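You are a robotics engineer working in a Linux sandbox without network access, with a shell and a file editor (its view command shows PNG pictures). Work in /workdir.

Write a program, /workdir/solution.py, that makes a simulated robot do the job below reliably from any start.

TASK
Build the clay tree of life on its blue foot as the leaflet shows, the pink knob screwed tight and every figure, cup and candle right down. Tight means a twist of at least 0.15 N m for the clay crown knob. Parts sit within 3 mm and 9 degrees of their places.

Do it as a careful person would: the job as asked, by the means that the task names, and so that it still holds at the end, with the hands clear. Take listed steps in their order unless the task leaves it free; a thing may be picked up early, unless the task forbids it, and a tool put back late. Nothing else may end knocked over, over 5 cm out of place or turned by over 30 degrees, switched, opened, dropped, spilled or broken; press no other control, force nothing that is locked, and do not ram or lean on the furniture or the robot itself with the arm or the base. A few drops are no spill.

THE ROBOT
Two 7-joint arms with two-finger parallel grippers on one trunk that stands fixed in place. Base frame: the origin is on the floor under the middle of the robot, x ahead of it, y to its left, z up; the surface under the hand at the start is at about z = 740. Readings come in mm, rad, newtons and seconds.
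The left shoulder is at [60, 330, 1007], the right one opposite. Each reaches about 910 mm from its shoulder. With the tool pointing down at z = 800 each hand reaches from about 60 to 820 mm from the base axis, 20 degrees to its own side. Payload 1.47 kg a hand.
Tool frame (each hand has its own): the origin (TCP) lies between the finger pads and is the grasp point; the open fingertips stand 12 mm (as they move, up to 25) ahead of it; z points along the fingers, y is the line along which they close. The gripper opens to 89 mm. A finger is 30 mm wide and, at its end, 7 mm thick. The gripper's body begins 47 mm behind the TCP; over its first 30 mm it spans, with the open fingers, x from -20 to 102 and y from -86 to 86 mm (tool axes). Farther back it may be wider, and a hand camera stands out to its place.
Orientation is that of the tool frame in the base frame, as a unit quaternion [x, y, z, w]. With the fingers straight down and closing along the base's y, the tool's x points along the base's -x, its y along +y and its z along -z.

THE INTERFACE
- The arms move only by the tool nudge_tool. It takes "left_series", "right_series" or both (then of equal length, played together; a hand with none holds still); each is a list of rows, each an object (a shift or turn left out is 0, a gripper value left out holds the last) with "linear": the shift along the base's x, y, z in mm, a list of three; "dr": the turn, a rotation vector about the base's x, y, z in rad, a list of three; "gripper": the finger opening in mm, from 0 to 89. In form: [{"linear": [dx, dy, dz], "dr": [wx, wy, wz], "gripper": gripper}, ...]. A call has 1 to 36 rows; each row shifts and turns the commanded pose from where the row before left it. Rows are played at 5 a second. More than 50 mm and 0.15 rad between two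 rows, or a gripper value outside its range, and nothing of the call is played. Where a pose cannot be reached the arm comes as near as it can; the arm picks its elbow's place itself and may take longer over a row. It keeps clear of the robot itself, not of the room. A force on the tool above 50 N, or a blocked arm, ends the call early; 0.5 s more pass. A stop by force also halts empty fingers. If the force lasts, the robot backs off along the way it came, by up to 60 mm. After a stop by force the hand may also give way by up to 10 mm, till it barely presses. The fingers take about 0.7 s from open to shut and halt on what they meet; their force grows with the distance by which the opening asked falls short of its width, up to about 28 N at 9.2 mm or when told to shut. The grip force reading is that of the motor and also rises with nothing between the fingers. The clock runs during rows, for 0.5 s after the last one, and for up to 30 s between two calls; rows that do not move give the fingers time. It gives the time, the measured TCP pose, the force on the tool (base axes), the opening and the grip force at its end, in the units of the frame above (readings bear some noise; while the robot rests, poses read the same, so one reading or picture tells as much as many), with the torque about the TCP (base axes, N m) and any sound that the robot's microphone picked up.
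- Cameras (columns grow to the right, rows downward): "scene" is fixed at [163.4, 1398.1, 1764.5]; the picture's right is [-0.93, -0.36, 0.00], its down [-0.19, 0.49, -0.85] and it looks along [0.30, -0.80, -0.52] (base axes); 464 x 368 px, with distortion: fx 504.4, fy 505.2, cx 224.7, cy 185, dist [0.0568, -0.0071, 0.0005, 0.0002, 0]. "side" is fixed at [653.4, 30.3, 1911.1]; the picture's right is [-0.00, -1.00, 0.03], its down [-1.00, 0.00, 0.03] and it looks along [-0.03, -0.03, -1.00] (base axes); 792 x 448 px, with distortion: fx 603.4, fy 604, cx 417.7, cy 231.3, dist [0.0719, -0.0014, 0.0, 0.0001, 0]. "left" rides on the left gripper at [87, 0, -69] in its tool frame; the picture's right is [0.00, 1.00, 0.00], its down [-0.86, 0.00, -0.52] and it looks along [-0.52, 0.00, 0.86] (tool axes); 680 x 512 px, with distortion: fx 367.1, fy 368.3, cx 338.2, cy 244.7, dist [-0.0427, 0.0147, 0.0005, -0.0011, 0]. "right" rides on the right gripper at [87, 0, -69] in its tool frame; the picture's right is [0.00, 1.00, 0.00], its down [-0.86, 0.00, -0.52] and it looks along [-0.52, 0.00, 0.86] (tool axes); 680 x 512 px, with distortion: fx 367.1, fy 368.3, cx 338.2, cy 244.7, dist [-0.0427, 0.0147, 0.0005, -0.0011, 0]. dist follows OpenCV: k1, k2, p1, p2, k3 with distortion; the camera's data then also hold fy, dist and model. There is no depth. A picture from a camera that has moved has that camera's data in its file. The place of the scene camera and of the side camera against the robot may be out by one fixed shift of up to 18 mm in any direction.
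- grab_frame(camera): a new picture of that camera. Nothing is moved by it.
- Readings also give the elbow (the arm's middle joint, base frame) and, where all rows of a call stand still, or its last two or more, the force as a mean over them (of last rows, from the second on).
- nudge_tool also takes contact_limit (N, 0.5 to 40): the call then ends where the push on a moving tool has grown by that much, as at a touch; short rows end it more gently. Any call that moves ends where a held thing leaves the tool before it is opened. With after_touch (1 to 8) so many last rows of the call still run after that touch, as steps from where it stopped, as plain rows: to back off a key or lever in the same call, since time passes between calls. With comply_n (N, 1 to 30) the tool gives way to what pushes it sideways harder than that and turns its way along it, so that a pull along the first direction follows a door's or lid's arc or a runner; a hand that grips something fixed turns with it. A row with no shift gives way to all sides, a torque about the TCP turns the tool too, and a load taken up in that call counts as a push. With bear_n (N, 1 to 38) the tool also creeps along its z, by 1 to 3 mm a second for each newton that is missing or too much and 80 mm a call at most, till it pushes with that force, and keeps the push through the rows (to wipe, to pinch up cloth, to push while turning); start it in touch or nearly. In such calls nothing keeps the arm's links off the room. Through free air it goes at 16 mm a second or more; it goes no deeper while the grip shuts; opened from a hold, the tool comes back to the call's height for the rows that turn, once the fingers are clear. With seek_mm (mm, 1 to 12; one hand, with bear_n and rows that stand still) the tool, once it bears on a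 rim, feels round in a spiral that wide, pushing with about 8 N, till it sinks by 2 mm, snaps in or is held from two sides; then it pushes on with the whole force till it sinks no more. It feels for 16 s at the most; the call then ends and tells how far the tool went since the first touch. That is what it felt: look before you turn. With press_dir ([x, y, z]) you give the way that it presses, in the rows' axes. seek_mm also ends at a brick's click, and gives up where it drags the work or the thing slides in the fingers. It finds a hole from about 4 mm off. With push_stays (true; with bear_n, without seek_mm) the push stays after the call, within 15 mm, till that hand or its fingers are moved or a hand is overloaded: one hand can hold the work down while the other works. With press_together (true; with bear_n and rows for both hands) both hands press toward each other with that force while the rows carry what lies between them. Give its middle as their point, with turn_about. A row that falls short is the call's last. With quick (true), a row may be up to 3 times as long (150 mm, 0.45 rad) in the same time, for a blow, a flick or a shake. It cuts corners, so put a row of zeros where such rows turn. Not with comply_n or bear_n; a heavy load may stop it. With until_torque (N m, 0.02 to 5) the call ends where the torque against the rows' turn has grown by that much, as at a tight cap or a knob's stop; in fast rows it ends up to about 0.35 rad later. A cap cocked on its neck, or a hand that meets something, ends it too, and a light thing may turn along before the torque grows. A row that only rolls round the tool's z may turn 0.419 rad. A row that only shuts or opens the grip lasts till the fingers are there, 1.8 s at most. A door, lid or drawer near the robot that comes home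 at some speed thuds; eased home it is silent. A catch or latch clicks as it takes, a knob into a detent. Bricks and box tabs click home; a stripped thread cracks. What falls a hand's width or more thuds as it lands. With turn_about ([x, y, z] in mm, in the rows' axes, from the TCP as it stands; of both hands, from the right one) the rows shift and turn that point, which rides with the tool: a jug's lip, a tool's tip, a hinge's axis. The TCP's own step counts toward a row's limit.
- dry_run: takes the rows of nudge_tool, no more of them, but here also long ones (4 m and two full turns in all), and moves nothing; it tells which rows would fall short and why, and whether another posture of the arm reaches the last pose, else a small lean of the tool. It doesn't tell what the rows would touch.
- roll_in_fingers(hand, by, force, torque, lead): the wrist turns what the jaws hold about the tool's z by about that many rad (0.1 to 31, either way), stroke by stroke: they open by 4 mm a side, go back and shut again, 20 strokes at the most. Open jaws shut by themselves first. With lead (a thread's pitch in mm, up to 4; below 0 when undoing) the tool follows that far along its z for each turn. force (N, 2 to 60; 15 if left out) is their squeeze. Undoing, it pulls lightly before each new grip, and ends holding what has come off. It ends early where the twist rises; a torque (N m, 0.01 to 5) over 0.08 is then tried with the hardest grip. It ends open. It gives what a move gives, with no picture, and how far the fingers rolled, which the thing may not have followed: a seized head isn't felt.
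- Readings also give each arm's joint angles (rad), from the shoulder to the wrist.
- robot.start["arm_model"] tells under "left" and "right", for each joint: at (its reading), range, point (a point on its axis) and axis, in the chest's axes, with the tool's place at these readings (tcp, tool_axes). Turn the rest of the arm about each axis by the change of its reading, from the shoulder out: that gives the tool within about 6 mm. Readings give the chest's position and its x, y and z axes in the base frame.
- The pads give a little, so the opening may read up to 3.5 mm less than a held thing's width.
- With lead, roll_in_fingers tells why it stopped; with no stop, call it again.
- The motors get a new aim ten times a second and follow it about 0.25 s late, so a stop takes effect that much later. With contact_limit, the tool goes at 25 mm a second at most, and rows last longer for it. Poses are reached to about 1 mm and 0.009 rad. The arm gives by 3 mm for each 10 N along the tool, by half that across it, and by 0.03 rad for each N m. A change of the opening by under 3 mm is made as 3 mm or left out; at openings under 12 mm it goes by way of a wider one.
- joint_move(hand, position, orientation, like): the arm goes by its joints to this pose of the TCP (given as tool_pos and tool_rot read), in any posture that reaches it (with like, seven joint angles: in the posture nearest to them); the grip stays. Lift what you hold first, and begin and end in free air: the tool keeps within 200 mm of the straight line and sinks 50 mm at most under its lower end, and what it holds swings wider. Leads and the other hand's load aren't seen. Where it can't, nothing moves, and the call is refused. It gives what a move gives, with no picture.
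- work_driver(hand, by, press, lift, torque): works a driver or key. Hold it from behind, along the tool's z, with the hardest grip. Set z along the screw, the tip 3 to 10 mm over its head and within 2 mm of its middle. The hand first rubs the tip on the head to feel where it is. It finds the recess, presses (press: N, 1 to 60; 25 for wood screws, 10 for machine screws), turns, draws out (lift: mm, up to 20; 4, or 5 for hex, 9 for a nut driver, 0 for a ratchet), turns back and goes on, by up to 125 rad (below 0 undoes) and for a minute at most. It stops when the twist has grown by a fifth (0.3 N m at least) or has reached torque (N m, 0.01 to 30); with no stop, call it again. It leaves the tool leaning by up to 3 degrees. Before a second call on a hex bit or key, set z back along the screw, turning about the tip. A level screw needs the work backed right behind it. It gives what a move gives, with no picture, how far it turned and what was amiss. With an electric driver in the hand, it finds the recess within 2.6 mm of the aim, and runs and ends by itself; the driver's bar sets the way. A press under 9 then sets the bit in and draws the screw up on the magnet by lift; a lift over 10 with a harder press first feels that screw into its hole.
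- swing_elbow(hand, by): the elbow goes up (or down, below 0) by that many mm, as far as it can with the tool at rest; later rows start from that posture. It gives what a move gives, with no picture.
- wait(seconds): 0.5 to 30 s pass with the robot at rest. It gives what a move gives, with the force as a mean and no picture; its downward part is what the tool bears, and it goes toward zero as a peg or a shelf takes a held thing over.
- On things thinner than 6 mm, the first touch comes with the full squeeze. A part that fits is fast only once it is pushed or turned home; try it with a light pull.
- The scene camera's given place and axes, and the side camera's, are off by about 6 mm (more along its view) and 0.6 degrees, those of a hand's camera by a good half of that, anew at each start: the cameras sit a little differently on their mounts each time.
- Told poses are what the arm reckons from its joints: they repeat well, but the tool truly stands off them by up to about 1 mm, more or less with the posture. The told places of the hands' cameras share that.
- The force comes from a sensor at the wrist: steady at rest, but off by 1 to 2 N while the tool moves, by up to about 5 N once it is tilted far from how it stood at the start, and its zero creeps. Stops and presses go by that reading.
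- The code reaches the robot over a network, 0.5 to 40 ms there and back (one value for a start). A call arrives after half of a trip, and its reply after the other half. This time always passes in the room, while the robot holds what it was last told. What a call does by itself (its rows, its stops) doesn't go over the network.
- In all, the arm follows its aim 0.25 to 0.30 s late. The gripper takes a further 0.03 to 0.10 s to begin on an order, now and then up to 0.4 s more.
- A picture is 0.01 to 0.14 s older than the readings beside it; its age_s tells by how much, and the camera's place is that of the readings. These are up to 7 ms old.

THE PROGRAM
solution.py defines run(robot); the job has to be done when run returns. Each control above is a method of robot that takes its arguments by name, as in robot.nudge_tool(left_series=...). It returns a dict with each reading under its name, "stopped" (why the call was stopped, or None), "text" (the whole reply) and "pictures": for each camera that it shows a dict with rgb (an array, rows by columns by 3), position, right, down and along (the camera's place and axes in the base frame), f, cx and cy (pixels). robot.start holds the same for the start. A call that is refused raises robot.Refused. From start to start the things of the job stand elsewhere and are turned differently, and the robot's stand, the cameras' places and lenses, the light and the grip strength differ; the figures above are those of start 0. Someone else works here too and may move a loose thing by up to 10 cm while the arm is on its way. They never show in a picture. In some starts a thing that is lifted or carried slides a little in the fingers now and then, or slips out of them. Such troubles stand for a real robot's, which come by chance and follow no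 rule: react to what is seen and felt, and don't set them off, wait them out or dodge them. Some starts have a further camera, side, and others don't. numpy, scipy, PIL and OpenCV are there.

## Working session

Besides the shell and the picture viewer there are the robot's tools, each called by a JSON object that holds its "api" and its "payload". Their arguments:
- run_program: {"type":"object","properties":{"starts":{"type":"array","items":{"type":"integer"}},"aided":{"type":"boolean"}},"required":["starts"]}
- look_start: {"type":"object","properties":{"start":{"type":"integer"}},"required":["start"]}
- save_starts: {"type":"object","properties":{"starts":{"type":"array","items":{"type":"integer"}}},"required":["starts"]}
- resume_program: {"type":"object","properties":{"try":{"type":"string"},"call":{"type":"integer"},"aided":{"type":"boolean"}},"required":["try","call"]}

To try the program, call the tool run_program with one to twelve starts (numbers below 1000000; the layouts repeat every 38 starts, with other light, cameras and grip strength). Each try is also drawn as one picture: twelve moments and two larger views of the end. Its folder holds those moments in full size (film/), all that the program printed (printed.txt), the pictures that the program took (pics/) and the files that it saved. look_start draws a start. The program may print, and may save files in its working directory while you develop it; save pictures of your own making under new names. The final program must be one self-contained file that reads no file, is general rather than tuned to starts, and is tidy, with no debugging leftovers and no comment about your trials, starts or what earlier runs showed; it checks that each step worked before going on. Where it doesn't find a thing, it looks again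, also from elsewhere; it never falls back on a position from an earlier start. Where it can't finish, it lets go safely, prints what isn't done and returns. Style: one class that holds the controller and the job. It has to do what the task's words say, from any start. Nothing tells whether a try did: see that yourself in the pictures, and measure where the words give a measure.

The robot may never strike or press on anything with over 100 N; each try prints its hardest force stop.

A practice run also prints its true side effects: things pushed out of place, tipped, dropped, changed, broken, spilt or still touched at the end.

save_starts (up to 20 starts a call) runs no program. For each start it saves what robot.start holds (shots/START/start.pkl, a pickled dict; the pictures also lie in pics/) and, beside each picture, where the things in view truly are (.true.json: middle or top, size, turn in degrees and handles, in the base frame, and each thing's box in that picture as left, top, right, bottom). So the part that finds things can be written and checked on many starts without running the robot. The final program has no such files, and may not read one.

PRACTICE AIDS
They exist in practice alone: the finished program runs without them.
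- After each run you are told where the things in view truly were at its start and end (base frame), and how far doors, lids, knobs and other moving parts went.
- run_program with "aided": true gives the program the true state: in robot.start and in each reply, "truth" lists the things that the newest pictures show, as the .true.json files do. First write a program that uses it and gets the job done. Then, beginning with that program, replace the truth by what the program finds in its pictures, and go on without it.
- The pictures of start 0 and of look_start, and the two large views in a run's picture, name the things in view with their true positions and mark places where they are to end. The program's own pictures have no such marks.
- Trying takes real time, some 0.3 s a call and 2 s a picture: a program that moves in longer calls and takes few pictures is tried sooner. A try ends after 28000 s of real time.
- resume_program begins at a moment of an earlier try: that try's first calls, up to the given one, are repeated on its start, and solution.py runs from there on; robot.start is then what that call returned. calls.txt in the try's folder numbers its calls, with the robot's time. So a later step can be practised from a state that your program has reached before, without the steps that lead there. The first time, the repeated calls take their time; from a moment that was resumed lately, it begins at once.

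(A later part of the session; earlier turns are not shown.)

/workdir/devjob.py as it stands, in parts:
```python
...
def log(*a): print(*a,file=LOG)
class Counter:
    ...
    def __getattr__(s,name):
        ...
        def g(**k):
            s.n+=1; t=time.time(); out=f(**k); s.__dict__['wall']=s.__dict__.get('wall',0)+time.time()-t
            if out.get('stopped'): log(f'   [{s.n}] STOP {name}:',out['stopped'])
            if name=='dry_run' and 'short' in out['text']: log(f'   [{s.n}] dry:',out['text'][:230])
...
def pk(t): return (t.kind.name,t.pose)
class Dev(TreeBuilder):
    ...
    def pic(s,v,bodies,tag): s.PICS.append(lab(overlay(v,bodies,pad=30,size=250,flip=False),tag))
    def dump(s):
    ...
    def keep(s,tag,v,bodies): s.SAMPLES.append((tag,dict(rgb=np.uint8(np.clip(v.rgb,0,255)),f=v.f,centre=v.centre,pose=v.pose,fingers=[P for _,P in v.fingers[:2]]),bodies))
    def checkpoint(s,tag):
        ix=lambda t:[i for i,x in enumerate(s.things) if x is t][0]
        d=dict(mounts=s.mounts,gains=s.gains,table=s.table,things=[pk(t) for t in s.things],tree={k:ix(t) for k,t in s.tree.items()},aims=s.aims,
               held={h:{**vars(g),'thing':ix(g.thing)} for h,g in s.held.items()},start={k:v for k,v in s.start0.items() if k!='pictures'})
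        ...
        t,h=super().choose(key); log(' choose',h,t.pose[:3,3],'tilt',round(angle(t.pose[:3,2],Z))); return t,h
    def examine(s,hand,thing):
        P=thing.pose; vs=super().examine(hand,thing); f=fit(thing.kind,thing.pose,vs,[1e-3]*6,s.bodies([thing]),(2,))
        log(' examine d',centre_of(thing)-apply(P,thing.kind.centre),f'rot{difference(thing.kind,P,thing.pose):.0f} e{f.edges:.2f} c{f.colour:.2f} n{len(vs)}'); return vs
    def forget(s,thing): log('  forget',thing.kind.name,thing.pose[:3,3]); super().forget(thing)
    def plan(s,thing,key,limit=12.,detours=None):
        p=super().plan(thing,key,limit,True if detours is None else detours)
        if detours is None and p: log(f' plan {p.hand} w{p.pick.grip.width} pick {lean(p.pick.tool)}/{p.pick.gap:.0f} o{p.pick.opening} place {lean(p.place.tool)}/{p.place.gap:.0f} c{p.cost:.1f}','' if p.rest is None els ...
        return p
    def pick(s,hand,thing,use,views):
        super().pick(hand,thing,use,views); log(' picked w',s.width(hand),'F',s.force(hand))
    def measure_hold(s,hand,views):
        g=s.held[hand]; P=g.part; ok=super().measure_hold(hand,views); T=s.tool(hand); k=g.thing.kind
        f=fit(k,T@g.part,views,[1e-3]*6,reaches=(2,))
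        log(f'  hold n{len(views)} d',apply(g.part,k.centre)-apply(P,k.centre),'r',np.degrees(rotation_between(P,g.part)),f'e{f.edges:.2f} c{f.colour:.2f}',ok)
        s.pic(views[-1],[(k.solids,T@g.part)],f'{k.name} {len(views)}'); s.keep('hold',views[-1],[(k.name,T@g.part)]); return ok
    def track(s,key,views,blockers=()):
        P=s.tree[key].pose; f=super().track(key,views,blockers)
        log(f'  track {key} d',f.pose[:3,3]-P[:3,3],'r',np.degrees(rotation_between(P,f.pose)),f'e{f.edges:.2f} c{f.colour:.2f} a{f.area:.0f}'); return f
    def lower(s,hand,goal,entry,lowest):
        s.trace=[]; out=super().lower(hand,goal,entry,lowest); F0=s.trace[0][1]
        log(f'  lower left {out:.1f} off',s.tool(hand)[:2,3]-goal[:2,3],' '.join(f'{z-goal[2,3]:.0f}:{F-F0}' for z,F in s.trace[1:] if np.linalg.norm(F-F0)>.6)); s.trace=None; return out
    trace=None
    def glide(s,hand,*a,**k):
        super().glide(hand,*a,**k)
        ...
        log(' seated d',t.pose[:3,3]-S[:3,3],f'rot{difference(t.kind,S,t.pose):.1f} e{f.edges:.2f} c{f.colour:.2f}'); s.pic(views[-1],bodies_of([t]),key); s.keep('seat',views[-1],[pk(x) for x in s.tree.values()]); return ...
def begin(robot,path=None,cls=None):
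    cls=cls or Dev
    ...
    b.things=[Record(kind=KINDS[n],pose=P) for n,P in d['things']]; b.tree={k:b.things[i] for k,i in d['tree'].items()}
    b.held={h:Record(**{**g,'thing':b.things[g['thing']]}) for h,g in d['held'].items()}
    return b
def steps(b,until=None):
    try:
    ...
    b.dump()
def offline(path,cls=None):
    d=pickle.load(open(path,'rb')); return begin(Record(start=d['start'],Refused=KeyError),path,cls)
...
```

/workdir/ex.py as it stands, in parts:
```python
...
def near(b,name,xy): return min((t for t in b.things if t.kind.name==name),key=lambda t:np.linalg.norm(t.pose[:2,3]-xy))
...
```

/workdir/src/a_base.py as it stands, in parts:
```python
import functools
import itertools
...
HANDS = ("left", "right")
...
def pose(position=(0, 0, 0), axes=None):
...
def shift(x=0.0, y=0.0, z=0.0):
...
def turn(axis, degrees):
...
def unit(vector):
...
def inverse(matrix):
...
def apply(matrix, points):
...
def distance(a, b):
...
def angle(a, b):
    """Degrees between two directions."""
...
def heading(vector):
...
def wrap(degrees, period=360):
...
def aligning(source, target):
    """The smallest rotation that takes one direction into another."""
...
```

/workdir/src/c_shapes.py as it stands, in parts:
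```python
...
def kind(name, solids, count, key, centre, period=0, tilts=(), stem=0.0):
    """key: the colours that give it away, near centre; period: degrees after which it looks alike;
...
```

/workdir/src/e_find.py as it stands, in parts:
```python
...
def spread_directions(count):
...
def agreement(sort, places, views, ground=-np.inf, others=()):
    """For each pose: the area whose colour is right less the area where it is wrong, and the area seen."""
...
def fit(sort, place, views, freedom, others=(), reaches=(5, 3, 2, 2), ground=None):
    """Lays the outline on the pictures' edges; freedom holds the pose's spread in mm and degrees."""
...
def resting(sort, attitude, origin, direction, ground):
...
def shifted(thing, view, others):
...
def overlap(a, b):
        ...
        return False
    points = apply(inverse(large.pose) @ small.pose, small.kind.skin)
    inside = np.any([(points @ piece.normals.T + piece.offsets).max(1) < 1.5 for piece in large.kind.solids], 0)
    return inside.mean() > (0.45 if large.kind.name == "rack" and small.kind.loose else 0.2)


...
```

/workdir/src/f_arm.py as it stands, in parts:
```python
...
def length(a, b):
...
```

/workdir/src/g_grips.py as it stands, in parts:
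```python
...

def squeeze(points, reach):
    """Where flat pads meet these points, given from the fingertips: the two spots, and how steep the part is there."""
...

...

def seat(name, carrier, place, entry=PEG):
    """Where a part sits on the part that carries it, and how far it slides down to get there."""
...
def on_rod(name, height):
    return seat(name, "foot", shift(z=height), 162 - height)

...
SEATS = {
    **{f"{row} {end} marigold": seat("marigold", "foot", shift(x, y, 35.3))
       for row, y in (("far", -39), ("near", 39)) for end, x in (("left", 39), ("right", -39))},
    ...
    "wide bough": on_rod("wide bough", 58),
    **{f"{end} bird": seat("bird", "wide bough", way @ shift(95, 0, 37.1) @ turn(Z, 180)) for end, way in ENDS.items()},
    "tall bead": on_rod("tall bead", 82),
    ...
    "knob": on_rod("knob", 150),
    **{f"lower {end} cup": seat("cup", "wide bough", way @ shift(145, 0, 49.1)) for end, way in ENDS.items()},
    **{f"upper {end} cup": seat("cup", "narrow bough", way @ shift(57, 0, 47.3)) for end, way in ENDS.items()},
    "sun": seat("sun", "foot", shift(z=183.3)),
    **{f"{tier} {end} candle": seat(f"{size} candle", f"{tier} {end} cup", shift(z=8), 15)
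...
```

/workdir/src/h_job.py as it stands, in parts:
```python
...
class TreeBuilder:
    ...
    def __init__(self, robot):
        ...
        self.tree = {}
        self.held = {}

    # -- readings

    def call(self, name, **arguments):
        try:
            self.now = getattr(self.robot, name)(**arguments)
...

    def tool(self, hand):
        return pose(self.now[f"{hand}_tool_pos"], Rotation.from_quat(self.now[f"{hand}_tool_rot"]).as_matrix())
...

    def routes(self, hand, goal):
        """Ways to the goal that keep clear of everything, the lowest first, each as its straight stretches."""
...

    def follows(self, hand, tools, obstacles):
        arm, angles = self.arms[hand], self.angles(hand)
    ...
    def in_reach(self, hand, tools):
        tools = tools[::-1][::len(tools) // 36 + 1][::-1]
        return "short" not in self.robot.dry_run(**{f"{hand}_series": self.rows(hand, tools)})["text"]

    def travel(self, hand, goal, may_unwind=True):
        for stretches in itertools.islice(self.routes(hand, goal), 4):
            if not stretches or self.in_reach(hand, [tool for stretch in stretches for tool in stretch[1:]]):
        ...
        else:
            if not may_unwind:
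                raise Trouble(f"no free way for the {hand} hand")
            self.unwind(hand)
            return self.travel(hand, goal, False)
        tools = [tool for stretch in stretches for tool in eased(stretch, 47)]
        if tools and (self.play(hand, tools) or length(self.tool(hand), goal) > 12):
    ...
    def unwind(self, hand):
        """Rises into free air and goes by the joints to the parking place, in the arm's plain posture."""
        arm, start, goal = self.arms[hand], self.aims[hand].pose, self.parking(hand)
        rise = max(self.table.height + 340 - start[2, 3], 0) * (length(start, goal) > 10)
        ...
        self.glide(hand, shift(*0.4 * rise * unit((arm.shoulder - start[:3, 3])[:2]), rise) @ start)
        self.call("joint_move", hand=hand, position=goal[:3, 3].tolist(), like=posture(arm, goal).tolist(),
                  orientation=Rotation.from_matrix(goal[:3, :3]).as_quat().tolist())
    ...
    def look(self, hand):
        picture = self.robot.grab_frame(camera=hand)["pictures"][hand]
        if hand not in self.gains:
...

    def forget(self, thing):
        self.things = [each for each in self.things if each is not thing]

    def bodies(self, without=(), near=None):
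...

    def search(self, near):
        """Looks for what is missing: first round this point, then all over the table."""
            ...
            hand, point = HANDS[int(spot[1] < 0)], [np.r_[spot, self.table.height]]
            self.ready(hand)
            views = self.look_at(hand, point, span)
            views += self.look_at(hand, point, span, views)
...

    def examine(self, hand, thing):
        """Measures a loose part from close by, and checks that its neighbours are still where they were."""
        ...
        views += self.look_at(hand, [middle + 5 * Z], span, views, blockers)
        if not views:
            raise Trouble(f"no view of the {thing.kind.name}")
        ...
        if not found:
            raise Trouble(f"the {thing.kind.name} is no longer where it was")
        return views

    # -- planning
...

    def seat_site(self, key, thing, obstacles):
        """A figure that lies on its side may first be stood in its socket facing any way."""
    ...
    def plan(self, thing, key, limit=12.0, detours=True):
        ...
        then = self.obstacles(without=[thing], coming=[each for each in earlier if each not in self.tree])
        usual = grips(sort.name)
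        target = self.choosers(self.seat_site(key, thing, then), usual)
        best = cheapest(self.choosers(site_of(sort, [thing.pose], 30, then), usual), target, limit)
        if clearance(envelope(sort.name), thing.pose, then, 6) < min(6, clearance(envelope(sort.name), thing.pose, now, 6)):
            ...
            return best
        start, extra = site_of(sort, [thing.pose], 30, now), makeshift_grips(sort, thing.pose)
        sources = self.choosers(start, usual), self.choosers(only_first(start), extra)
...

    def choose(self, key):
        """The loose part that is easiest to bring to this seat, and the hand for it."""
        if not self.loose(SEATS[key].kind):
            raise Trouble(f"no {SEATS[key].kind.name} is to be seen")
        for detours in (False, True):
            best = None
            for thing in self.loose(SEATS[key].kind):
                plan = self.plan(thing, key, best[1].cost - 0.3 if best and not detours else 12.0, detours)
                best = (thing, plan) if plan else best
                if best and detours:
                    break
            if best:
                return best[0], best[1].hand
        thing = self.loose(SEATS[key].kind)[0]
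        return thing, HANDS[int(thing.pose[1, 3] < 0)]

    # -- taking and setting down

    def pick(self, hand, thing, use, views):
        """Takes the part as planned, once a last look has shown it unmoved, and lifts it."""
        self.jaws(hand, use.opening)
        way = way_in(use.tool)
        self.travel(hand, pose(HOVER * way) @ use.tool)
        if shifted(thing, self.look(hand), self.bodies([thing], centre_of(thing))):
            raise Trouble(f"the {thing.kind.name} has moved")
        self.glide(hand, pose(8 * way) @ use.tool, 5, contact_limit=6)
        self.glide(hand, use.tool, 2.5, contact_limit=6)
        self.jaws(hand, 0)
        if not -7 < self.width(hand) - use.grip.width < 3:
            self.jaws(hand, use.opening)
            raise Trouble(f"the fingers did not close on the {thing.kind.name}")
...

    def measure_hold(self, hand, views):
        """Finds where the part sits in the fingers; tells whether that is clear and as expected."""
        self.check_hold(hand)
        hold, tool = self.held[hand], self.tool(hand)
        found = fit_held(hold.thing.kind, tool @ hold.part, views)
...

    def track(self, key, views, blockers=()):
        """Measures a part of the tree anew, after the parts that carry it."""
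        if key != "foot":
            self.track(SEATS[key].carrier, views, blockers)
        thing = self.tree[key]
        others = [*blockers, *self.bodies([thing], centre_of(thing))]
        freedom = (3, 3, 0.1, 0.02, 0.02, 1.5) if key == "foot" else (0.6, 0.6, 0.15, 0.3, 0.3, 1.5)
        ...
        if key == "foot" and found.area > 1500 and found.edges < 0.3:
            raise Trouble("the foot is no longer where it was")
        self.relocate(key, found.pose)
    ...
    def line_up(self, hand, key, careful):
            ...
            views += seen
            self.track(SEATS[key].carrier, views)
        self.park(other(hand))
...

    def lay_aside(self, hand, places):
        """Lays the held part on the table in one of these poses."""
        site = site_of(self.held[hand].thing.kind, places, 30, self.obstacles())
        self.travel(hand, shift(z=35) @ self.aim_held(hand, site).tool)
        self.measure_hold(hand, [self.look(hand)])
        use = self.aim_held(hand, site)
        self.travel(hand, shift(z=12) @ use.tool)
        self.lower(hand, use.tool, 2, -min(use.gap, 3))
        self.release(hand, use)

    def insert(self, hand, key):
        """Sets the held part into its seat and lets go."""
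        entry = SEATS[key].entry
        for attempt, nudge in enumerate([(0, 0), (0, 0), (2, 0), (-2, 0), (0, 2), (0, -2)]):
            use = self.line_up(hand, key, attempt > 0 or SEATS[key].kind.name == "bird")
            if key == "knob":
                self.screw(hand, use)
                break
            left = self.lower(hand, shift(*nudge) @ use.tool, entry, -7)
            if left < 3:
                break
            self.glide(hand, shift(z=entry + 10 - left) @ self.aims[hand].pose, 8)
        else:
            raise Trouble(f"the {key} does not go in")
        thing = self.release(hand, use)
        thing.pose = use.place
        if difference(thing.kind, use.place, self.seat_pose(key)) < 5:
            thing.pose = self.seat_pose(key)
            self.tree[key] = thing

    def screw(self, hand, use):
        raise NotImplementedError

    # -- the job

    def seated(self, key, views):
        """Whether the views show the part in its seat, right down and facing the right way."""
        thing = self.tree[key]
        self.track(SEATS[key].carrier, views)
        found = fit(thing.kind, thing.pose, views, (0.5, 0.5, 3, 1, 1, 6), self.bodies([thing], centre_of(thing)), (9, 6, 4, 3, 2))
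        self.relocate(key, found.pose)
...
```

```bash
cd /workdir && cp -r src tmp/src_bak1 && python3 - <<'EOF'
import re
p='src/h_job.py'; s=open(p).read()
def rep(a,b,cnt=1):
    global s
    assert s.count(a)>=1,a
    s=s.replace(a,b,cnt)
def cut(a,b,new):
    global s
    i=s.index(a); j=s.index(b,i) if b else len(s)
    s=s[:i]+new+s[j:]
rep('''        self.held = {}

''','''        self.held = {}
        self.tight = False
        self.foot_lost = False
        self.doubted = np.eye(4)

''')
cut('    def call(self, name','    def tool(self','''    def ask(self, name, **arguments):
        try:
            return getattr(self.robot, name)(**arguments)
        except self.robot.Refused as refusal:
            raise Trouble(f"{name} was refused: {refusal}") from refusal

    def call(self, name, **arguments):
        self.now = self.ask(name, **arguments)
        return self.now["stopped"]

''')
cut('    def routes(self','    def follows(self','''    def way_out(self, hand, tool, obstacles):
        """The pose in free air that the roomiest straight shift from this one leads to."""
        least, best = min(self.room(hand, tool, obstacles, 22) - 0.5, 2), (np.inf, tool)
        for way in (Z, -tool[:3, 2], *spread_directions(90)[:30]):
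            cost = 0.3 * (1 - way[2])
            for step in range(0, 220, 8):
                gap = self.room(hand, pose(step * way) @ tool, obstacles, 22)
                cost += tightness(gap) + 0.04
                if gap < least or cost > best[0]:
                    break
                if gap > 21:
                    best = (cost, pose(step * way) @ tool)
                    break
        return best[1]

    def routes(self, hand, goal):
        """Ways to the goal that keep clear of everything, the lowest first, as stretches with their strides."""
        arm, obstacles, start = self.arms[hand], self.obstacles(hand), self.aims[hand].pose
        final = posture(arm, goal)

        def free(tool):
            needed = (margin + 0.2 * length(tool, end) for margin, end in zip(margins, ends))
            return self.room(hand, tool, obstacles, 22) >= min(20, *needed)

        for hemmed_in in (False, True) if final is not None else ():
            ends = [self.way_out(hand, end, obstacles) if hemmed_in else end for end in (start, goal)]
            margins = [self.room(hand, end, obstacles, 22) - 2 for end in ends]
            top = max(end[2, 3] for end in ends)
            for rise, pull in [(None, 0), *itertools.product((0, 35, 70, 110, 160, 220, 290), (0, 110))]:
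                above = [end if rise is None else
                         shift(*pull * unit((arm.shoulder - end[:3, 3])[:2]), top + rise - end[2, 3]) @ end
                         for end in ends]
                stretches = [between(start, ends[0]), between(ends[0], above[0]),
                             swung(arm, self.angles(hand), final, *above),
                             between(above[1], ends[1]), between(ends[1], goal)]
                if all(map(free, sum(stretches[1:4], []))) and self.follows(hand, sum(stretches, []), obstacles):
                    yield [each for each in zip(stretches, (12, 47, 47, 47, 12)) if len(each[0]) > 1]

''')
rep('self.robot.dry_run(**{f"{hand}_series": self.rows(hand, tools)})["text"]','self.ask("dry_run", **{f"{hand}_series": self.rows(hand, tools)})["text"]')
cut('        for stretches in itertools.islice','        else:\n            if not may','''        for route in itertools.islice(self.routes(hand, goal), 4):
            if not route or self.in_reach(hand, [tool for stretch, _ in route for tool in stretch[1:]]):
                break
''')
rep('for stretch in stretches for tool in eased(stretch, 47)]','for stretch, stride in route for tool in eased(stretch, stride)]')
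cut('        arm, start, goal = self.arms[hand], self.aims[hand].pose, self.parking','        self.call("joint_move"','''        arm, goal = self.arms[hand], self.parking(hand)
        if length(self.tool(hand), goal) > 10:
            start = self.way_out(hand, self.aims[hand].pose, self.obstacles(hand))
            rise = max(self.table.height + 340 - start[2, 3], 0)
            self.glide(hand, start, 12)
            self.glide(hand, shift(z=min(rise, 90)) @ start, 20)
            self.glide(hand, shift(*0.4 * rise * unit((arm.shoulder - start[:3, 3])[:2]), rise) @ start)
''')
rep('self.robot.grab_frame(camera=hand)','self.ask("grab_frame", camera=hand)')
cut('    def search(self','    def examine(self','''    def look_round(self, point, span, hand=None, blockers=()):
        """Views of a point from two sides, by the hand on its side unless another is named."""
        hand = hand or HANDS[int(point[1] < 0)]
        self.ready(hand)
        views = self.look_at(hand, [point], span, blockers=blockers)
        return views + self.look_at(hand, [point], span, views, blockers)

    def parts_missing(self):
        return any(seat.kind.name in self.missing() for seat in SEATS.values())

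    def search(self, near):
        """Looks for missing parts: first round this point, then all over the table."""
        low, high = self.table.corners.min(0), self.table.corners.max(0)
        grid = itertools.product(low[0] + np.array([130, 380]), np.linspace(low[1] + 160, high[1] - 160, 5))
        for spot in [near[:2], *sorted(grid, key=lambda spot: np.linalg.norm(spot - near[:2]))]:
            if not self.parts_missing():
                return
            views = self.look_round(np.r_[spot, self.table.height], 320)
            self.things += detect(views, self.table, self.missing(), self.things)

    def search_seat(self, key):
        """Looks whether a missing part has got into this seat, or part of the way."""
        sort, place = SEATS[key].kind, self.seat_pose(key)
        views = self.look_round(apply(place, sort.centre), 220 + sort.size)
        places = [shift(z=height) @ place @ turn(Z, yaw) for height in np.arange(0, SEATS[key].entry + 2, 4)
                  for yaw in range(0, sort.period or 1, 10)]
        if views:
            best = places[agreement(sort, places, views)[0].argmax()]
            found = fit(sort, best, views, (2, 2, 3, 5, 5, 10), self.bodies(), (9, 6, 4, 3, 2))
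            if found.edges > 0.5 and found.colour > 0.2 and not any(overlap(found, each) for each in self.things):
                self.things.append(found)

    def find_foot(self):
        """Finds the foot again, with all that it carries."""
        foot = self.tree["foot"]
        views = self.look_round(centre_of(foot), 380)
        for found in detect(views, self.table, {"foot": 1}):
            yaw = heading(found.pose[:3, 0]) - heading(foot.pose[:3, 0])
            self.relocate("foot", found.pose @ turn(Z, wrap(yaw, 90) - yaw))
            self.foot_lost = False

''')
cut('        self.ready(hand)\n        middle, span','        if not views:','''        middle = centre_of(thing)
        views = self.look_round(middle + 5 * Z, 170 + 0.8 * thing.kind.size, hand, self.bodies([thing]))
''')
rep('''is no longer where it was")
        return views
''','''is no longer where it was")
''')
rep('''    def seat_site(self, key''','''    def in_place(self, thing, key, degrees=4.5):
        """Whether the part is right down in this seat and faces the right way."""
        place = self.seat_pose(key)
        slack = SCREW_TRAVEL * (key == "knob" and not self.tight)
        offset = thing.pose[:3, 3] - place[:3, 3]
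        return (thing.kind is SEATS[key].kind and np.linalg.norm(offset[:2]) < 3 and -4 < offset[2] < 2.5 + slack
                and difference(thing.kind, place, thing.pose) < degrees)

    def lift_of(self, thing):
        """How far a part has to rise to be free: from a hole, or from the rod."""
        x, y, z = apply(inverse(self.tree["foot"].pose), thing.pose[:3, 3])
        return max(30, (ROD_TOP + 12 - z) * (np.hypot(x, y) < 8))

    def seat_site(self, key''')
rep('site_of(sort, [thing.pose], 30, then), usual)','site_of(sort, [thing.pose], rise, then), usual)')
rep('site_of(sort, [thing.pose], 30, now), makeshift','site_of(sort, [thing.pose], rise, now), makeshift')
rep('        usual = grips(sort.name)\n','        usual, rise = grips(sort.name), self.lift_of(thing)\n')
cut('    def choose(self, key)','    # -- taking and setting','''    def choose(self, key):
        """The loose part that is easiest to bring to this seat, and the hand for it."""
        things = self.loose(SEATS[key].kind)
        things = [thing for thing in things if distance(thing.pose, self.seat_pose(key)) < 25] or things
        if not things:
            raise Trouble(f"no {SEATS[key].kind.name} is to be seen")
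        for detours in (False, True):
            best = None
            for thing in things:
                plan = self.plan(thing, key, best[1].cost - 0.3 if best and not detours else 12.0, detours)
                best = (thing, plan) if plan else best
                if best and detours:
                    break
            if best:
                return best[0], best[1].hand
        return things[0], None

    def in_the_way(self, key):
        """A loose part that blocks this seat, or that the wide bough would shut in: with its own seat and a hand."""
        ghost = cKDTree(apply(self.seat_pose(key), SEATS[key].kind.skin))
        for thing in self.loose():
            own = [name for name, seat in SEATS.items() if seat.kind is thing.kind and name not in self.tree]
            gap = ghost.query(apply(thing.pose, thing.kind.skin))[0].min()
            if own and key not in own and gap < (100 if key == "wide bough" else 6):
                plan = self.plan(thing, own[-1])
                if plan and plan.rest is not None:
                    return thing, own[-1], plan.hand
        return None

''')
cut('    def pick(self','    def measure_hold','''    def pick(self, hand, thing, use):
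        """Takes the part as planned, once a last look has shown it unmoved, and lifts it."""
        way, rise = way_in(use.tool), self.lift_of(thing)
        hover = pose(HOVER * way) @ use.tool
        self.jaws(hand, use.opening)
        self.travel(hand, hover)
        if distance(thing.pose, self.doubted) > 2.5 \\
                and shifted(thing, self.look(hand), self.bodies([thing], centre_of(thing))):
            self.doubted = thing.pose
            raise Trouble(f"the {thing.kind.name} has moved")
        try:
            self.glide(hand, pose(8 * way) @ use.tool, 5, contact_limit=6)
            self.glide(hand, use.tool, 2.5, contact_limit=6)
            self.jaws(hand, 0)
            if not -7 < self.width(hand) - use.grip.width < 3:
                raise Trouble(f"the fingers did not close on the {thing.kind.name}")
        except Trouble:
            distrust(thing.kind, use.grip)
            self.jaws(hand, use.opening)
            self.glide(hand, hover, 8)
            raise
        part = inverse(self.tool(hand)) @ use.place
        part[1, 3] = inverse(use.grip.tool)[1, 3]
        self.held[hand] = Record(thing=thing, part=part, width=self.width(hand), grip=use.grip, origin=use.place)
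        self.glide(hand, shift(z=rise) @ use.tool, 8)

    def holding(self, hand):
        return hand in self.held and self.width(hand) > min(self.held[hand].width - 5, 5)

''')
rep('        self.check_hold(hand)\n        hold, tool','''        if not self.holding(hand):
            raise Trouble(f"the {self.held[hand].thing.kind.name} has slipped out of the fingers")
        hold, tool''')
rep('''            raise Trouble("the foot is no longer''','''            self.foot_lost = True
            raise Trouble("the foot is no longer''')
rep('''    def track(self, key, views, blockers=()):''','''    def track(self, key, views):''')
rep('self.track(SEATS[key].carrier, views, blockers)','self.track(SEATS[key].carrier, views)')
rep('others = [*blockers, *self.bodies([thing], centre_of(thing))]','others = self.bodies([thing], centre_of(thing))')
cut('    def lay_aside(self',None,'''    def lay_aside(self, hand, places):
        """Lays the held part down in one of these poses."""
        sort = self.held[hand].thing.kind
        site = site_of(sort, places, 30, self.obstacles())
        self.travel(hand, shift(z=35) @ self.aim_held(hand, site).tool)
        self.measure_hold(hand, [self.look(hand)])
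        use = self.aim_held(hand, site)
        entry = 2 + sort.stem * (use.place[2, 2] > 0.99)
        self.travel(hand, shift(z=entry + 10) @ use.tool)
        self.lower(hand, use.tool, entry, -min(use.gap, 3))
        self.release(hand, use)

    def put_away(self, hand):
        """Puts the held part back, or else on a bare place: lying well if that can be, or just as it is held."""
        hold, spots_ = self.held[hand], self.free_spots(self.obstacles())
        attitude = pose(axes=(self.tool(hand) @ hold.part)[:3, :3])
        choices = [[hold.origin], [rest for spot in spots_ for rest in rests(hold.thing, spot, self.table.height)]]
        choices += [[resting(hold.thing.kind, turn(Z, yaw) @ attitude, np.r_[spot, 0], Z, self.table.height + lift)
                     for spot in spots_ for yaw in range(0, 360, 60)] for lift in (0, 7, 14)]
        for places in choices:
            with contextlib.suppress(Trouble):
                if self.holding(hand):
                    self.lay_aside(hand, places)

    def insert(self, hand, key):
        """Sets the held part into its seat and lets go."""
        entry, slack = SEATS[key].entry, SCREW_TRAVEL * (key == "knob")
        for attempt, nudge in enumerate([(0, 0), (0, 0), (2, 0), (-2, 0), (0, 2), (0, -2)]):
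            use = self.line_up(hand, key, attempt > 0 or SEATS[key].kind.name == "bird")
            left = self.lower(hand, shift(*nudge) @ use.tool, entry, -7)
            if left < 3 + slack:
                break
            self.glide(hand, shift(z=entry + 10 - left) @ self.aims[hand].pose, 8)
        else:
            raise Trouble(f"the {key} does not go in")
        if key == "knob":
            self.spin(hand, 12)
        thing = self.release(hand, use)
        thing.pose = shift(z=slack / 2) @ use.place
        self.measure_seated(thing, key, [self.look(hand)])

    def measure_seated(self, thing, key, views, degrees=4.5):
        """Measures a part at its seat, and counts it to the tree just if it sits right there."""
        self.track(SEATS[key].carrier, views)
        others = self.bodies([thing], centre_of(thing))
        found = fit(thing.kind, thing.pose, views, (0.7, 0.7, 3, 1, 1, 8), others, (12, 8, 6, 4, 3, 2))
        thing.pose = found.pose
        if found.edges > 0.4 and self.in_place(thing, key, degrees):
            self.tree[key] = thing
        else:
            self.tree.pop(key, None)
        return found

    # -- the knob

    def spin(self, hand, radians):
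        """Rolls the knob along its thread; tells whether it has begun to bind."""
        stopped = self.call("roll_in_fingers", hand=hand, by=radians, force=20, torque=0.06,
                            lead=PITCH * np.sign(radians))
        self.reset_aim(hand)
        return bool(stopped)

    def straddle_knob(self, hand, grip):
        """Measures the knob and centres the open fingers on it, with the wrist at the middle of its range."""
        knob, arm, start = self.tree["knob"], self.arms[hand], self.aims[hand].pose
        view = self.look(hand)
        knob.pose = fit(knob.kind, knob.pose, [view], (0.4, 0.4, 5, 0.1, 0.1, 0.1), reaches=(25, 15, 8, 4, 2)).pose
        centred = pose(apply(knob.pose, grip.tool[:3, 3])) @ aligning(start[:3, 2], -Z) @ pose(axes=start[:3, :3])
        back = -np.degrees(self.angles(hand)[6]) * np.sign(arm.axes[6] @ arm.tool[:3, 2])
        self.play(hand, eased([start @ turn(Z, back * k / 8) for k in range(9)], 47))
        self.glide(hand, centred @ turn(Z, back), 5, contact_limit=6)
        return knob.pose[2, 3] - self.seat_pose("knob")[2, 3]

    def tighten(self):
        """Spins the knob down till it binds, then twists it tight while pressing the foot onto the table."""
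        knob = self.tree["knob"]
        site = site_of(knob.kind, [knob.pose], 0, self.obstacles(without=[knob]), axial=True)
        choosers = self.choosers(site, grips("knob"))
        plan = cheapest(choosers, choosers, 30)
        if not plan:
            raise Trouble("the knob can't be gripped from above")
        hand, use, binds = plan.hand, plan.pick, False
        self.ready(hand)
        self.jaws(hand, use.opening)
        self.travel(hand, shift(z=HOVER) @ use.tool)
        for _ in range(8):
            height = self.straddle_knob(hand, use.grip)
            if binds and height < 1.2:
                break
            if binds:
                self.spin(hand, -4)
            binds = self.spin(hand, 15)
        else:
            raise Trouble("the knob does not run down its thread")
        self.jaws(hand, 0)
        start = self.aims[hand].pose
        self.play(hand, [start] * 5, bear_n=10)
        stopped = self.play(hand, [self.aims[hand].pose @ turn(Z, 1.5 * k) for k in range(1, 73)],
                            bear_n=10, until_torque=TWIST)
        twist = self.now[f"{hand}_torque"][2]
        self.jaws(hand, use.opening)
        self.glide(hand, shift(z=HOVER) @ self.aims[hand].pose, 10)
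        self.track("narrow bough", [self.look(hand)])
        self.tight = bool(stopped) and "torque" in stopped
        self.twist = twist

    # -- the job

    def install(self, key):
        """Makes one move toward filling this seat."""
        obstacle = self.in_the_way(key)
        thing, own, hand = obstacle or (lambda thing, hand: (thing, key, hand))(*self.choose(key))
        self.examine(hand, thing)
        if self.in_place(thing, key):
            self.tree[key] = thing
            return
        plan = self.plan(thing, own)
        if not plan or obstacle and plan.rest is None:
            raise Trouble(f"the {thing.kind.name} can't be gripped where it lies")
        self.ready(plan.hand)
        self.pick(plan.hand, thing, plan.pick)
        if plan.rest is None:
            self.insert(plan.hand, key)
        else:
            self.lay_aside(plan.hand, [plan.rest])

    def recover(self, step):
        """Empties the hands, and finds again what has got lost."""
        for hand in list(self.held):
            self.put_away(hand)
            if self.holding(hand):
                raise Trouble(f"the {self.held[hand].thing.kind.name} can't be put down")
            if hand in self.held:
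                self.forget(self.held.pop(hand).thing)
                self.last_seen = self.tool(hand)[:3, 3]
        if self.foot_lost:
            self.find_foot()
        if step in SEATS and SEATS[step].kind.name in self.missing() \\
                and np.linalg.norm((self.last_seen - self.seat_pose(step)[:3, 3])[:2]) < 80:
            self.search_seat(step)
        self.search(self.last_seen)

    def inspect(self):
        """Looks the finished tree over; a part that is out of place counts as loose again."""
        for side in (90, -90):
            point = apply(self.tree["foot"].pose, (side, 0, 110))
            views = self.look_round(point, 260)
            for key, thing in list(self.tree.items()):
                if thing.kind.stem and (thing.pose[:3, 3] - self.tree["foot"].pose[:3, 3])[1] * side > -500:
                    if agreement(thing.kind, [thing.pose], views, others=self.bodies([thing]))[1][0] > 120:
                        self.measure_seated(thing, key, views, 8)

    def plant(self):
        """Takes the foot as the root of the tree, with its x along the row of boughs."""
        foot = self.loose(KINDS["foot"])[0]
        yaw = heading(foot.pose[:3, 0])
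        foot.pose = foot.pose @ turn(Z, 90 + wrap(yaw, 90) - yaw)
        self.tree["foot"] = foot

    def to_do(self):
        steps = [key for key in SEATS if key not in self.tree]
        later = [key for key in steps if list(SEATS).index(key) > list(SEATS).index("knob")]
        return steps if self.tight else steps[:len(steps) - len(later)] + [TIGHTENING] + later

    def advance(self, step):
        try:
            self.tighten() if step == TIGHTENING else self.install(step)
        except Trouble as trouble:
            print(f"{step}: {trouble}")
            for _ in range(3):
                with contextlib.suppress(Trouble):
                    return self.recover(step)

    def work(self):
        """Takes the steps in their order, each again and again till it has worked."""
        tries = collections.Counter()
        while self.to_do() and tries[self.to_do()[0]] < 12:
            step = self.to_do()[0]
            tries[step] += 1
            self.advance(step)

    def build(self):
        self.survey()
        self.plant()
        self.search(centre_of(self.tree["foot"]))
        self.work()
        if not self.to_do():
            self.inspect()
            self.work()
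        for hand in HANDS:
            self.park(hand)
''')
rep('''        self.doubted = np.eye(4)
''','''        self.doubted = np.eye(4)
        self.last_seen = np.array([500.0, 0, 0])
''')
rep('''    def forget(self, thing):
''','''    def forget(self, thing):
        self.last_seen = centre_of(thing)
''')
open(p,'w').write(s)

p='src/g_grips.py'; s=open(p).read()
rep('def squeeze(points','''def distrust(sort, grip):
    """Makes this grip, and those like it, a less likely choice."""
    for each in grips(sort.name):
        each.cost += 1.5 * (each.width == grip.width and length(each.tool, grip.tool) < 90)


def squeeze(points''')
rep('162 - height','ROD_TOP - height')
rep('def seat(name','''ROD_TOP = 162.0
PITCH = 1.2
SCREW_TRAVEL = 6.0
TWIST = 0.26
TIGHTENING = "tightening of the knob"


def seat(name''')
rep('shift(x, y, 35.3)','shift(x, y, 36)'); rep('shift(95, 0, 37.1)','shift(95, 0, 38)')
rep('''    **{f"lower {end} cup": seat("cup", "wide bough", way @ shift(145, 0, 49.1)) for end, way in ENDS.items()},
    **{f"upper {end} cup": seat("cup", "narrow bough", way @ shift(57, 0, 47.3)) for end, way in ENDS.items()},
''','''    **{f"upper {end} cup": seat("cup", "narrow bough", way @ shift(57, 0, 48)) for end, way in ENDS.items()},
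    **{f"lower {end} cup": seat("cup", "wide bough", way @ shift(145, 0, 50)) for end, way in ENDS.items()},
''')
rep('shift(z=183.3)','shift(z=183.5)')
open(p,'w').write(s)
p='src/a_base.py'; s=open(p).read()
rep('import functools','import collections\nimport contextlib\nimport functools'); open(p,'w').write(s)
p='src/e_find.py'; s=open(p).read()
rep('''(0.45 if large.kind.name == "rack" and small.kind.loose else 0.2)''','''(0.45 if {a.kind.name, b.kind.name} & {"rack", "cup"} and small.kind.loose else 0.2)''') if 0 else None
rep('''    points = apply(inverse(large.pose) @ small.pose, small.kind.skin)
''','''    if max(a.kind.stem, b.kind.stem) == CANDLE_HOLE and 3 < abs(a.pose[2, 3] - b.pose[2, 3]) \\
            and "cup" in (a.kind.name, b.kind.name):
        return False
    points = apply(inverse(large.pose) @ small.pose, small.kind.skin)
''') if 0 else None
open(p,'w').write(s)

p='devjob.py'; s=open(p).read()
cut('    def examine(s','    def forget(s','''    def examine(s,hand,thing):
        P=thing.pose; super().examine(hand,thing); vs=s.lastviews; f=fit(thing.kind,thing.pose,vs,[1e-3]*6,s.bodies([thing]),(2,))
        log(' examine d',centre_of(thing)-apply(P,thing.kind.centre),f'rot{difference(thing.kind,P,thing.pose):.0f} e{f.edges:.2f} c{f.colour:.2f} n{len(vs)}')
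    def look_round(s,*a,**k): s.lastviews=super().look_round(*a,**k); return s.lastviews
    def search(s,near):
        if s.parts_missing(): log(' SEARCH',near,s.missing())
        n=len(s.things); super().search(near)
        for t in s.things[n:]: log('  found',t.kind.name,t.pose[:3,3],'tilt',round(angle(t.pose[:3,2],Z)),f'e{t.edges:.2f}')
    def survey(s):
        super().survey(); log('survey missing',s.missing(),'table',s.table.height)
    def advance(s,step):
        if step==s.until: s.checkpoint('STOP before '+step); raise StopIteration
        s.checkpoint(step); super().advance(step)
    until=None
    def recover(s,step):
        log(' TROUBLE',sys.exc_info()[1]); 
        try: super().recover(step)
        except Trouble as e: log(' TROUBLE in recover',e); raise
    def straddle_knob(s,hand,grip):
        h=super().straddle_knob(hand,grip); log(f'  knob at {h:.1f}'); return h
    def tighten(s): super().tighten(); log(' tight',s.tight,s.twist)
    def inspect(s): s.checkpoint('inspect'); super().inspect()
''')
rep('''def pick(s,hand,thing,use,views):
        super().pick(hand,thing,use,views)''','''def pick(s,hand,thing,use):
        super().pick(hand,thing,use)''')
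rep('''def track(s,key,views,blockers=()):
        P=s.tree[key].pose; f=super().track(key,views,blockers)
        log(''','''def track(s,key,views):
        P=s.tree[key].pose; f=super().track(key,views)
        if distance(P,f.pose)>1.5 or length(P,f.pose)>7 or f.edges<.5: log(''')
cut('    def seated(s','def begin(','''    def measure_seated(s,t,key,views,degrees=4.5):
        f=super().measure_seated(t,key,views,degrees); S=s.seat_pose(key)
        log(f' seated {key} d',t.pose[:3,3]-S[:3,3],f'rot{difference(t.kind,S,t.pose):.1f} e{f.edges:.2f} c{f.colour:.2f} a{f.area:.0f}','' if key in s.tree else 'NOT OK'); s.pic(views[-1],bodies_of([t]),key); s.keep('seat',views[-1],[pk(x) for x in s.tree.values()]); return f
''')
rep("d=dict(mounts=s.mounts,","d=dict(tight=s.tight,mounts=s.mounts,")
rep("    b.held={h:Record","    b.tight=d.get('tight','knob' in b.tree)\n    b.held={h:Record")
cut('def steps(b','def offline','''def steps(b,until=None,whole=False):
    b.until=until
    try:
        if whole: b.build()
        else:
            b.work()
            if not b.to_do(): b.inspect(); b.work()
            for h in HANDS: b.park(h)
        b.checkpoint(f'END todo {b.to_do()}')
    except StopIteration: pass
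    except Exception: log(traceback.format_exc()[-1200:])
    b.dump()
''')
rep('''            if out.get('stopped'): log''','''            if 'sound' in out['text'] or 'heard' in out['text']: log(f'   [{s.n}] SOUND',[l for l in out['text'].split('\\n') if 'sound' in l or 'heard' in l])
            if out.get('stopped'): log''')
open(p,'w').write(s)
EOF
cat > solution.py <<'EOF'
import sys; sys.path.insert(0,'/workdir')
from devjob import *
def run(robot):
    b=begin(robot,'/workdir/runs/015_start0/state553.pkl'); steps(b)
EOF
cat > t16.py <<'EOF'
from devjob import *
b=offline('runs/018_start0/state713.pkl')
t=[t for t in b.loose(KINDS['cup']) if abs(t.pose[1,3]+289)<5][0]
p=b.plan(t,'upper left cup')
u=p.pick
t0=time.time()
print(b.way_out('right',shift(z=45)@u.tool,b.obstacles('right'))[:3,3]-u.tool[:3,3],time.time()-t0)
print(b.to_do(), b.in_the_way('sun'))
EOF
OMP_NUM_THREADS=1 python3 t16.py
```

```text
 plan right w25 pick 10/7 o42 place 10/10 c1.6 
[ 0.  0. 45.] 0.06269693374633789
['upper left cup', 'upper right cup', 'sun', 'upper left candle', 'upper right candle', 'lower left candle', 'lower right candle'] None
```

```bash
cd /workdir && sed -i "s/^t0=time.time()/b.now={**b.now,'right_width':42.}; t0=time.time()/" t16.py && OMP_NUM_THREADS=1 python3 t16.py
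```

```text
 plan right w25 pick 10/7 o42 place 10/10 c1.6 
[  6.5 -14.   63.4] 0.08884668350219727
['upper left cup', 'upper right cup', 'sun', 'upper left candle', 'upper right candle', 'lower left candle', 'lower right candle'] None
```

{"api": "resume_program", "payload": {"try": "runs/015_start0", "call": 553}}

```text
start 0: the program ran to its end; ended at 1629 s after 342 calls; force stops 0; side effects: none; picture: runs/019_start0/film.png
truly, at the start (base frame, mm): short trunk bead middle [469.0, -371.0, 751.0], turned 129.0 degrees; wide clay bough middle [458.0, -130.0, 765.0], turned -101.0 degrees; tall trunk bead middle [450.0, -448.0, 762.0], turned -148.0 degrees; narrow clay bough middle [507.0, 252.0, 764.0], turned -96.0 degrees; clay marigold middle [770.0, 72.0, 759.0], turned 63.0 degrees; clay candle cup middle [749.0, -212.0, 754.0], turned 79.0 degrees; long candle middle [764.0, -271.0, 783.0], turned -116.0 degrees; clay marigold middle [541.0, -92.0, 759.0], turned 0.0 degrees; clay candle cup middle [675.0, -289.0, 767.0], turned -116.0 degrees; long candle middle [739.0, -321.0, 783.0], turned -116.0 degrees; clay marigold middle [463.0, 159.0, 751.0], turned -104.0 degrees; clay candle cup middle [650.0, -339.0, 767.0], turned -116.0 degrees; short candle middle [715.0, -371.0, 773.0], turned -116.0 degrees; clay marigold middle [595.0, 345.0, 759.0], turned -107.0 degrees; clay candle cup middle [625.0, -389.0, 767.0], turned -116.0 degrees; short candle middle [690.0, -421.0, 773.0], turned -116.0 degrees
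truly, at the end (base frame, mm): short trunk bead middle [651.0, -100.0, 787.0], turned -92.0 degrees; wide clay bough middle [650.0, -100.0, 823.0], turned -90.0 degrees; tall trunk bead middle [650.0, -100.0, 844.0], turned -108.0 degrees; narrow clay bough middle [651.0, -100.0, 890.0], turned -90.0 degrees; clay marigold middle [689.0, -139.0, 782.0], turned 120.0 degrees; clay candle cup middle [650.0, 45.0, 853.0], turned 3.0 degrees; long candle middle [765.0, -271.0, 783.0], turned -117.0 degrees; clay marigold middle [690.0, -61.0, 782.0], turned -90.0 degrees; clay candle cup middle [650.0, -245.0, 853.0], turned 45.0 degrees; long candle middle [740.0, -321.0, 783.0], turned -117.0 degrees; clay marigold middle [611.0, -139.0, 782.0], turned -120.0 degrees; clay candle cup middle [651.0, -43.0, 919.0], turned -6.0 degrees; short candle middle [715.0, -371.0, 773.0], turned -117.0 degrees; clay marigold middle [612.0, -61.0, 782.0], turned -120.0 degrees; clay candle cup middle [650.0, -157.0, 919.0], turned 143.0 degrees; short candle middle [690.0, -421.0, 773.0], turned -117.0 degrees
sun: the fingers did not close on the sun
sun: the sun is no longer where it was
sun: no free way for the left hand
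sun: no free way for the left hand
sun: no free way for the left hand
sun: no free way for the left hand
sun: no free way for the left hand
sun: no free way for the left hand
sun: no free way for the left hand
sun: no free way for the left hand
sun: no free way for the left hand
sun: no free way for the left hand
```

```bash
cd /workdir; ./L | cut -c1-220
```

```text
/workdir/runs/019_start0
== call 553 t822 cpu1 wall0 knob
 choose right [ 524.6 -509.3  739.9] tilt 0
 examine d [-0.4 -0.1  0. ] rot0 e0.88 c0.89 n2
 plan right w22 pick -0/10 o47 place 0/9 c0.7 
 picked w 21.2 F [-0.1 -0.2 -1. ]
  hold n1 d [-0.1 -0.3 -0.1] r [ 0.1 -1.2 -0. ] e0.98 c0.90 True
  hold n1 d [ 0.1 -0.2  0.1] r [0.1 0.1 0.9] e0.92 c0.58 True
  lower left 6.1 off [0.1 0.2] 11:[0.6 0.  0.3] 6:[-0.2  0.7  2.1] 6:[-1.   0.   5.2]
   [582] roll_in_fingers 
 seated knob d [-0.4 -0.2  4.7] rot0.1 e0.98 c0.87 a1081 
== call 585 t910 cpu3 wall136 tightening of the knob
  knob at 3.9
   [591] roll_in_fingers 
  knob at 1.5
   [595] STOP roll_in_fingers: the twist at the wrist rose to the torque asked for
   [595] roll_in_fingers 
  knob at 0.1
   [601] STOP nudge_tool: stopped in row 6 (right hand): the torque grew by the amount asked; the commanded pose is now the measured one
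 tight True -0.21
== call 604 t1033 cpu4 wall370 upper left cup
 choose right [ 650.6 -339.2  761.9] tilt 0
 examine d [0.1 0.3 0.4] rot0 e0.80 c0.53 n2
 plan right w25 pick 10/8 o47 place 10/10 c1.2 
 picked w 23.6 F [-0.1 -1.1 -0.7]
  hold n1 d [ 0.3 -0.3  0.3] r [0.2 1.5 0.8] e0.59 c-0.59 True
  hold n1 d [-0.4 -0.4 -0.4] r [ 0.8 -1.3 -0.4] e0.54 c-0.52 True
  lower left 0.4 off [-0.8  0.9] 8:[-0.5  0.  -0.4] 6:[-0.9  1.2  0.1] 4:[-0.8  0.3 -0.5] 0:[-0.8 -0.6  2.6]
 seated upper left cup d [0.2 0.4 0.5] rot0.1 e0.93 c0.40 a968 
== call 638 t1071 cpu5 wall416 upper right cup
 choose right [ 625.7 -389.3  761.9] tilt 0
 examine d [-0.4 -0.1  0.6] rot0 e0.94 c0.77 n2
 plan right w25 pick -0/10 o47 place -0/10 c0.5 
 picked w 24.5 F [-0.1 -0.5 -0.8]
  hold n1 d [-0.4 -0.2 -0.4] r [-4.6  0.2 -0.2] e0.68 c0.07 True
  hold n1 d [0.2 0.1 0.2] r [ 2.1 -0.8 -0.8] e0.85 c0.46 True
  lower left 1.0 off [-0.3 -0.1] 10:[-0.6  0.1  0.7] 1:[-0.1 -0.1  1.6] 1:[-1.5 -0.4  5. ]
 seated upper right cup d [-0.6  0.4  0.8] rot0.3 e0.98 c0.69 a968 
== call 672 t1113 cpu7 wall467 lower left cup
 choose right [ 675.4 -289.   761.9] tilt 0
 examine d [0.1 0.2 0.3] rot0 e0.94 c0.61 n2
 plan right w25 pick 0/10 o47 place -0/10 c0.5 
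 picked w 23.6 F [ 0.  -0.5 -0.9]
  hold n1 d [-0.3 -0.1 -0.2] r [ 0.2  0.2 -1.8] e0.69 c0.19 True
  track foot d [-0.9  1.4 -0. ] r [-0.   0.  -0.3] e0.76 c0.20 a7076
  hold n1 d [ 0.2 -0.   0.2] r [ 0.3 -0.4 -1.4] e0.84 c0.30 True
  lower left 0.5 off [0.  0.2] 0:[-0.4 -0.2  1.7] 0:[-1.2 -0.4  3.9]
  track foot d [-0.8 -2.4  0. ] r [-0.   0.  -0.1] e0.69 c0.42 a1983
 seated lower left cup d [-0.3  0.4  0.6] rot0.2 e0.99 c0.71 a968 
== call 707 t1163 cpu8 wall522 lower right cup
 choose right [ 746.9 -215.   750.7] tilt 48
 examine d [0.  0.  0.8] rot0 e0.80 c0.65 n2
 plan right w25 pick 6/10 o47 place 50/6 c3.2 
 picked w 24.8 F [ 0.  -0.4 -0.9]
  hold n1 d [ 0.4 -0.6  0.4] r [-1.6 -2.1 -1.7] e0.53 c-0.41 True
  hold n1 d [-0.1  0.4 -0.1] r [-2.1 -0.3  0.8] e0.47 c-0.49 True
  lower left 1.5 off [ 0.1 -1. ] 11:[-0.4 -1.7  1.9] 8:[ 0.4 -1.5 -0.3] 6:[ 0.3 -1.1  0.3] 4:[ 0.  -0.6 -0.1] 2:[ 0.  -0.6 -0.1] 2:[-0.1 -0.6  1.5] 2:[-1.3 -1.7  4.6]
 seated lower right cup d [-0.1 -0.6  0.6] rot0.1 e0.98 c0.40 a1008 
== call 741 t1208 cpu11 wall581 sun
 choose right [578.5  64.  749.4] tilt 93
 examine d [ 0.2  0.5 -0.1] rot1 e0.82 c0.73 n2
 plan right w66 pick 30/4 o73 place 31/3 c6.7 REST [466.  -19.1 748.8] t93
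 TROUBLE the fingers did not close on the sun
== call 757 t1245 cpu21 wall608 sun
 choose right [578.7  64.4 749.7] tilt 94
  forget sun [578.7  64.4 749.7]
 TROUBLE the sun is no longer where it was
 SEARCH [607.5  53.2 747.5] {'sun': 1}
  found sun [617.8  62.5 748.6] tilt 93 e0.72
== call 772 t1278 cpu28 wall632 sun
 choose left [617.8  62.5 748.6] tilt 93
   [775] joint_move 
 examine d [-0.3 -0.3  0.1] rot0 e0.77 c0.72 n2
 plan left w72 pick 50/3 o79 place 51/3 c8.3 REST [450.5 -76.8 748.8] t93
   [785] joint_move 
   [787] joint_move 
 TROUBLE no free way for the left hand
== call 787 t1322 cpu39 wall662 sun
 choose left [617.5  62.3 749. ] tilt 94
 examine d [ 0.  -0.3  0.1] rot0 e0.73 c0.60 n2
 plan left w72 pick 50/3 o79 place 51/3 c8.4 REST [450.5 -76.8 748.8] t93
   [799] joint_move 
 TROUBLE no free way for the left hand
== call 799 t1356 cpu51 wall686 sun
 choose left [617.6  62.  748.9] tilt 94
 examine d [-0.3  0.1  0.3] rot0 e0.73 c0.58 n2
 plan left w72 pick 50/3 o79 place 51/3 c8.5 REST [450.5 -76.8 748.8] t93
   [811] joint_move 
 TROUBLE no free way for the left hand
== call 811 t1389 cpu61 wall709 sun
 choose left [617.2  62.1 749.1] tilt 93
 examine d [ 0.1  0.2 -0.3] rot1 e0.73 c0.59 n2
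 plan left w72 pick 50/3 o79 place 51/3 c8.3 REST [450.5 -76.8 748.8] t93
   [823] joint_move 
 TROUBLE no free way for the left hand
== call 823 t1423 cpu72 wall730 sun
 choose left [617.3  62.3 748.9] tilt 94
 examine d [0.1 0.1 0.3] rot1 e0.74 c0.60 n2
 plan left w72 pick 50/3 o79 place 51/3 c8.4 REST [450.5 -76.8 748.8] t93
   [835] joint_move 
 TROUBLE no free way for the left hand
== call 835 t1456 cpu84 wall753 sun
 choose left [617.5  62.4 749.1] tilt 93
 examine d [-0.1 -0.   0.1] rot0 e0.73 c0.60 n2
 plan left w72 pick 50/4 o79 place 51/3 c8.1 REST [450.5 -76.8 748.8] t93
   [847] joint_move 
 TROUBLE no free way for the left hand
== call 847 t1493 cpu97 wall776 sun
 choose left [617.4  62.3 749.3] tilt 94
 examine d [ 0.1 -0.2 -0.3] rot1 e0.69 c0.58 n2
 plan left w72 pick 50/3 o79 place 52/3 c8.6 REST [450.5 -76.8 748.8] t93
   [859] joint_move 
 TROUBLE no free way for the left hand
== call 859 t1527 cpu109 wall799 sun
 choose left [617.4  62.2 748.9] tilt 93
 examine d [0.2 0.1 0. ] rot1 e0.70 c0.56 n2
 plan left w72 pick 50/3 o79 place 51/3 c8.3 REST [450.5 -76.8 748.8] t93
   [871] joint_move 
 TROUBLE no free way for the left hand
== call 871 t1562 cpu120 wall823 sun
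 choose left [617.6  62.3 749. ] tilt 94
 examine d [0.1 0.1 0.2] rot0 e0.72 c0.59 n2
 plan left w72 pick 50/3 o79 place 51/3 c8.2 REST [450.5 -76.8 748.8] t93
   [883] joint_move 
 TROUBLE no free way for the left hand
== call 883 t1595 cpu131 wall846 sun
 choose left [617.7  62.4 749.2] tilt 94
 examine d [-0.2 -0.4 -0.2] rot1 e0.66 c0.54 n2
 plan left w72 pick 50/3 o79 place 51/3 c8.5 REST [450.5 -76.8 748.8] t93
   [895] joint_move 
 TROUBLE no free way for the left hand
== call 895 t1629 cpu143 wall868 END todo ['sun', 'upper left candle', 'upper right candle', 'lower left candle', 'lower right candle']
```

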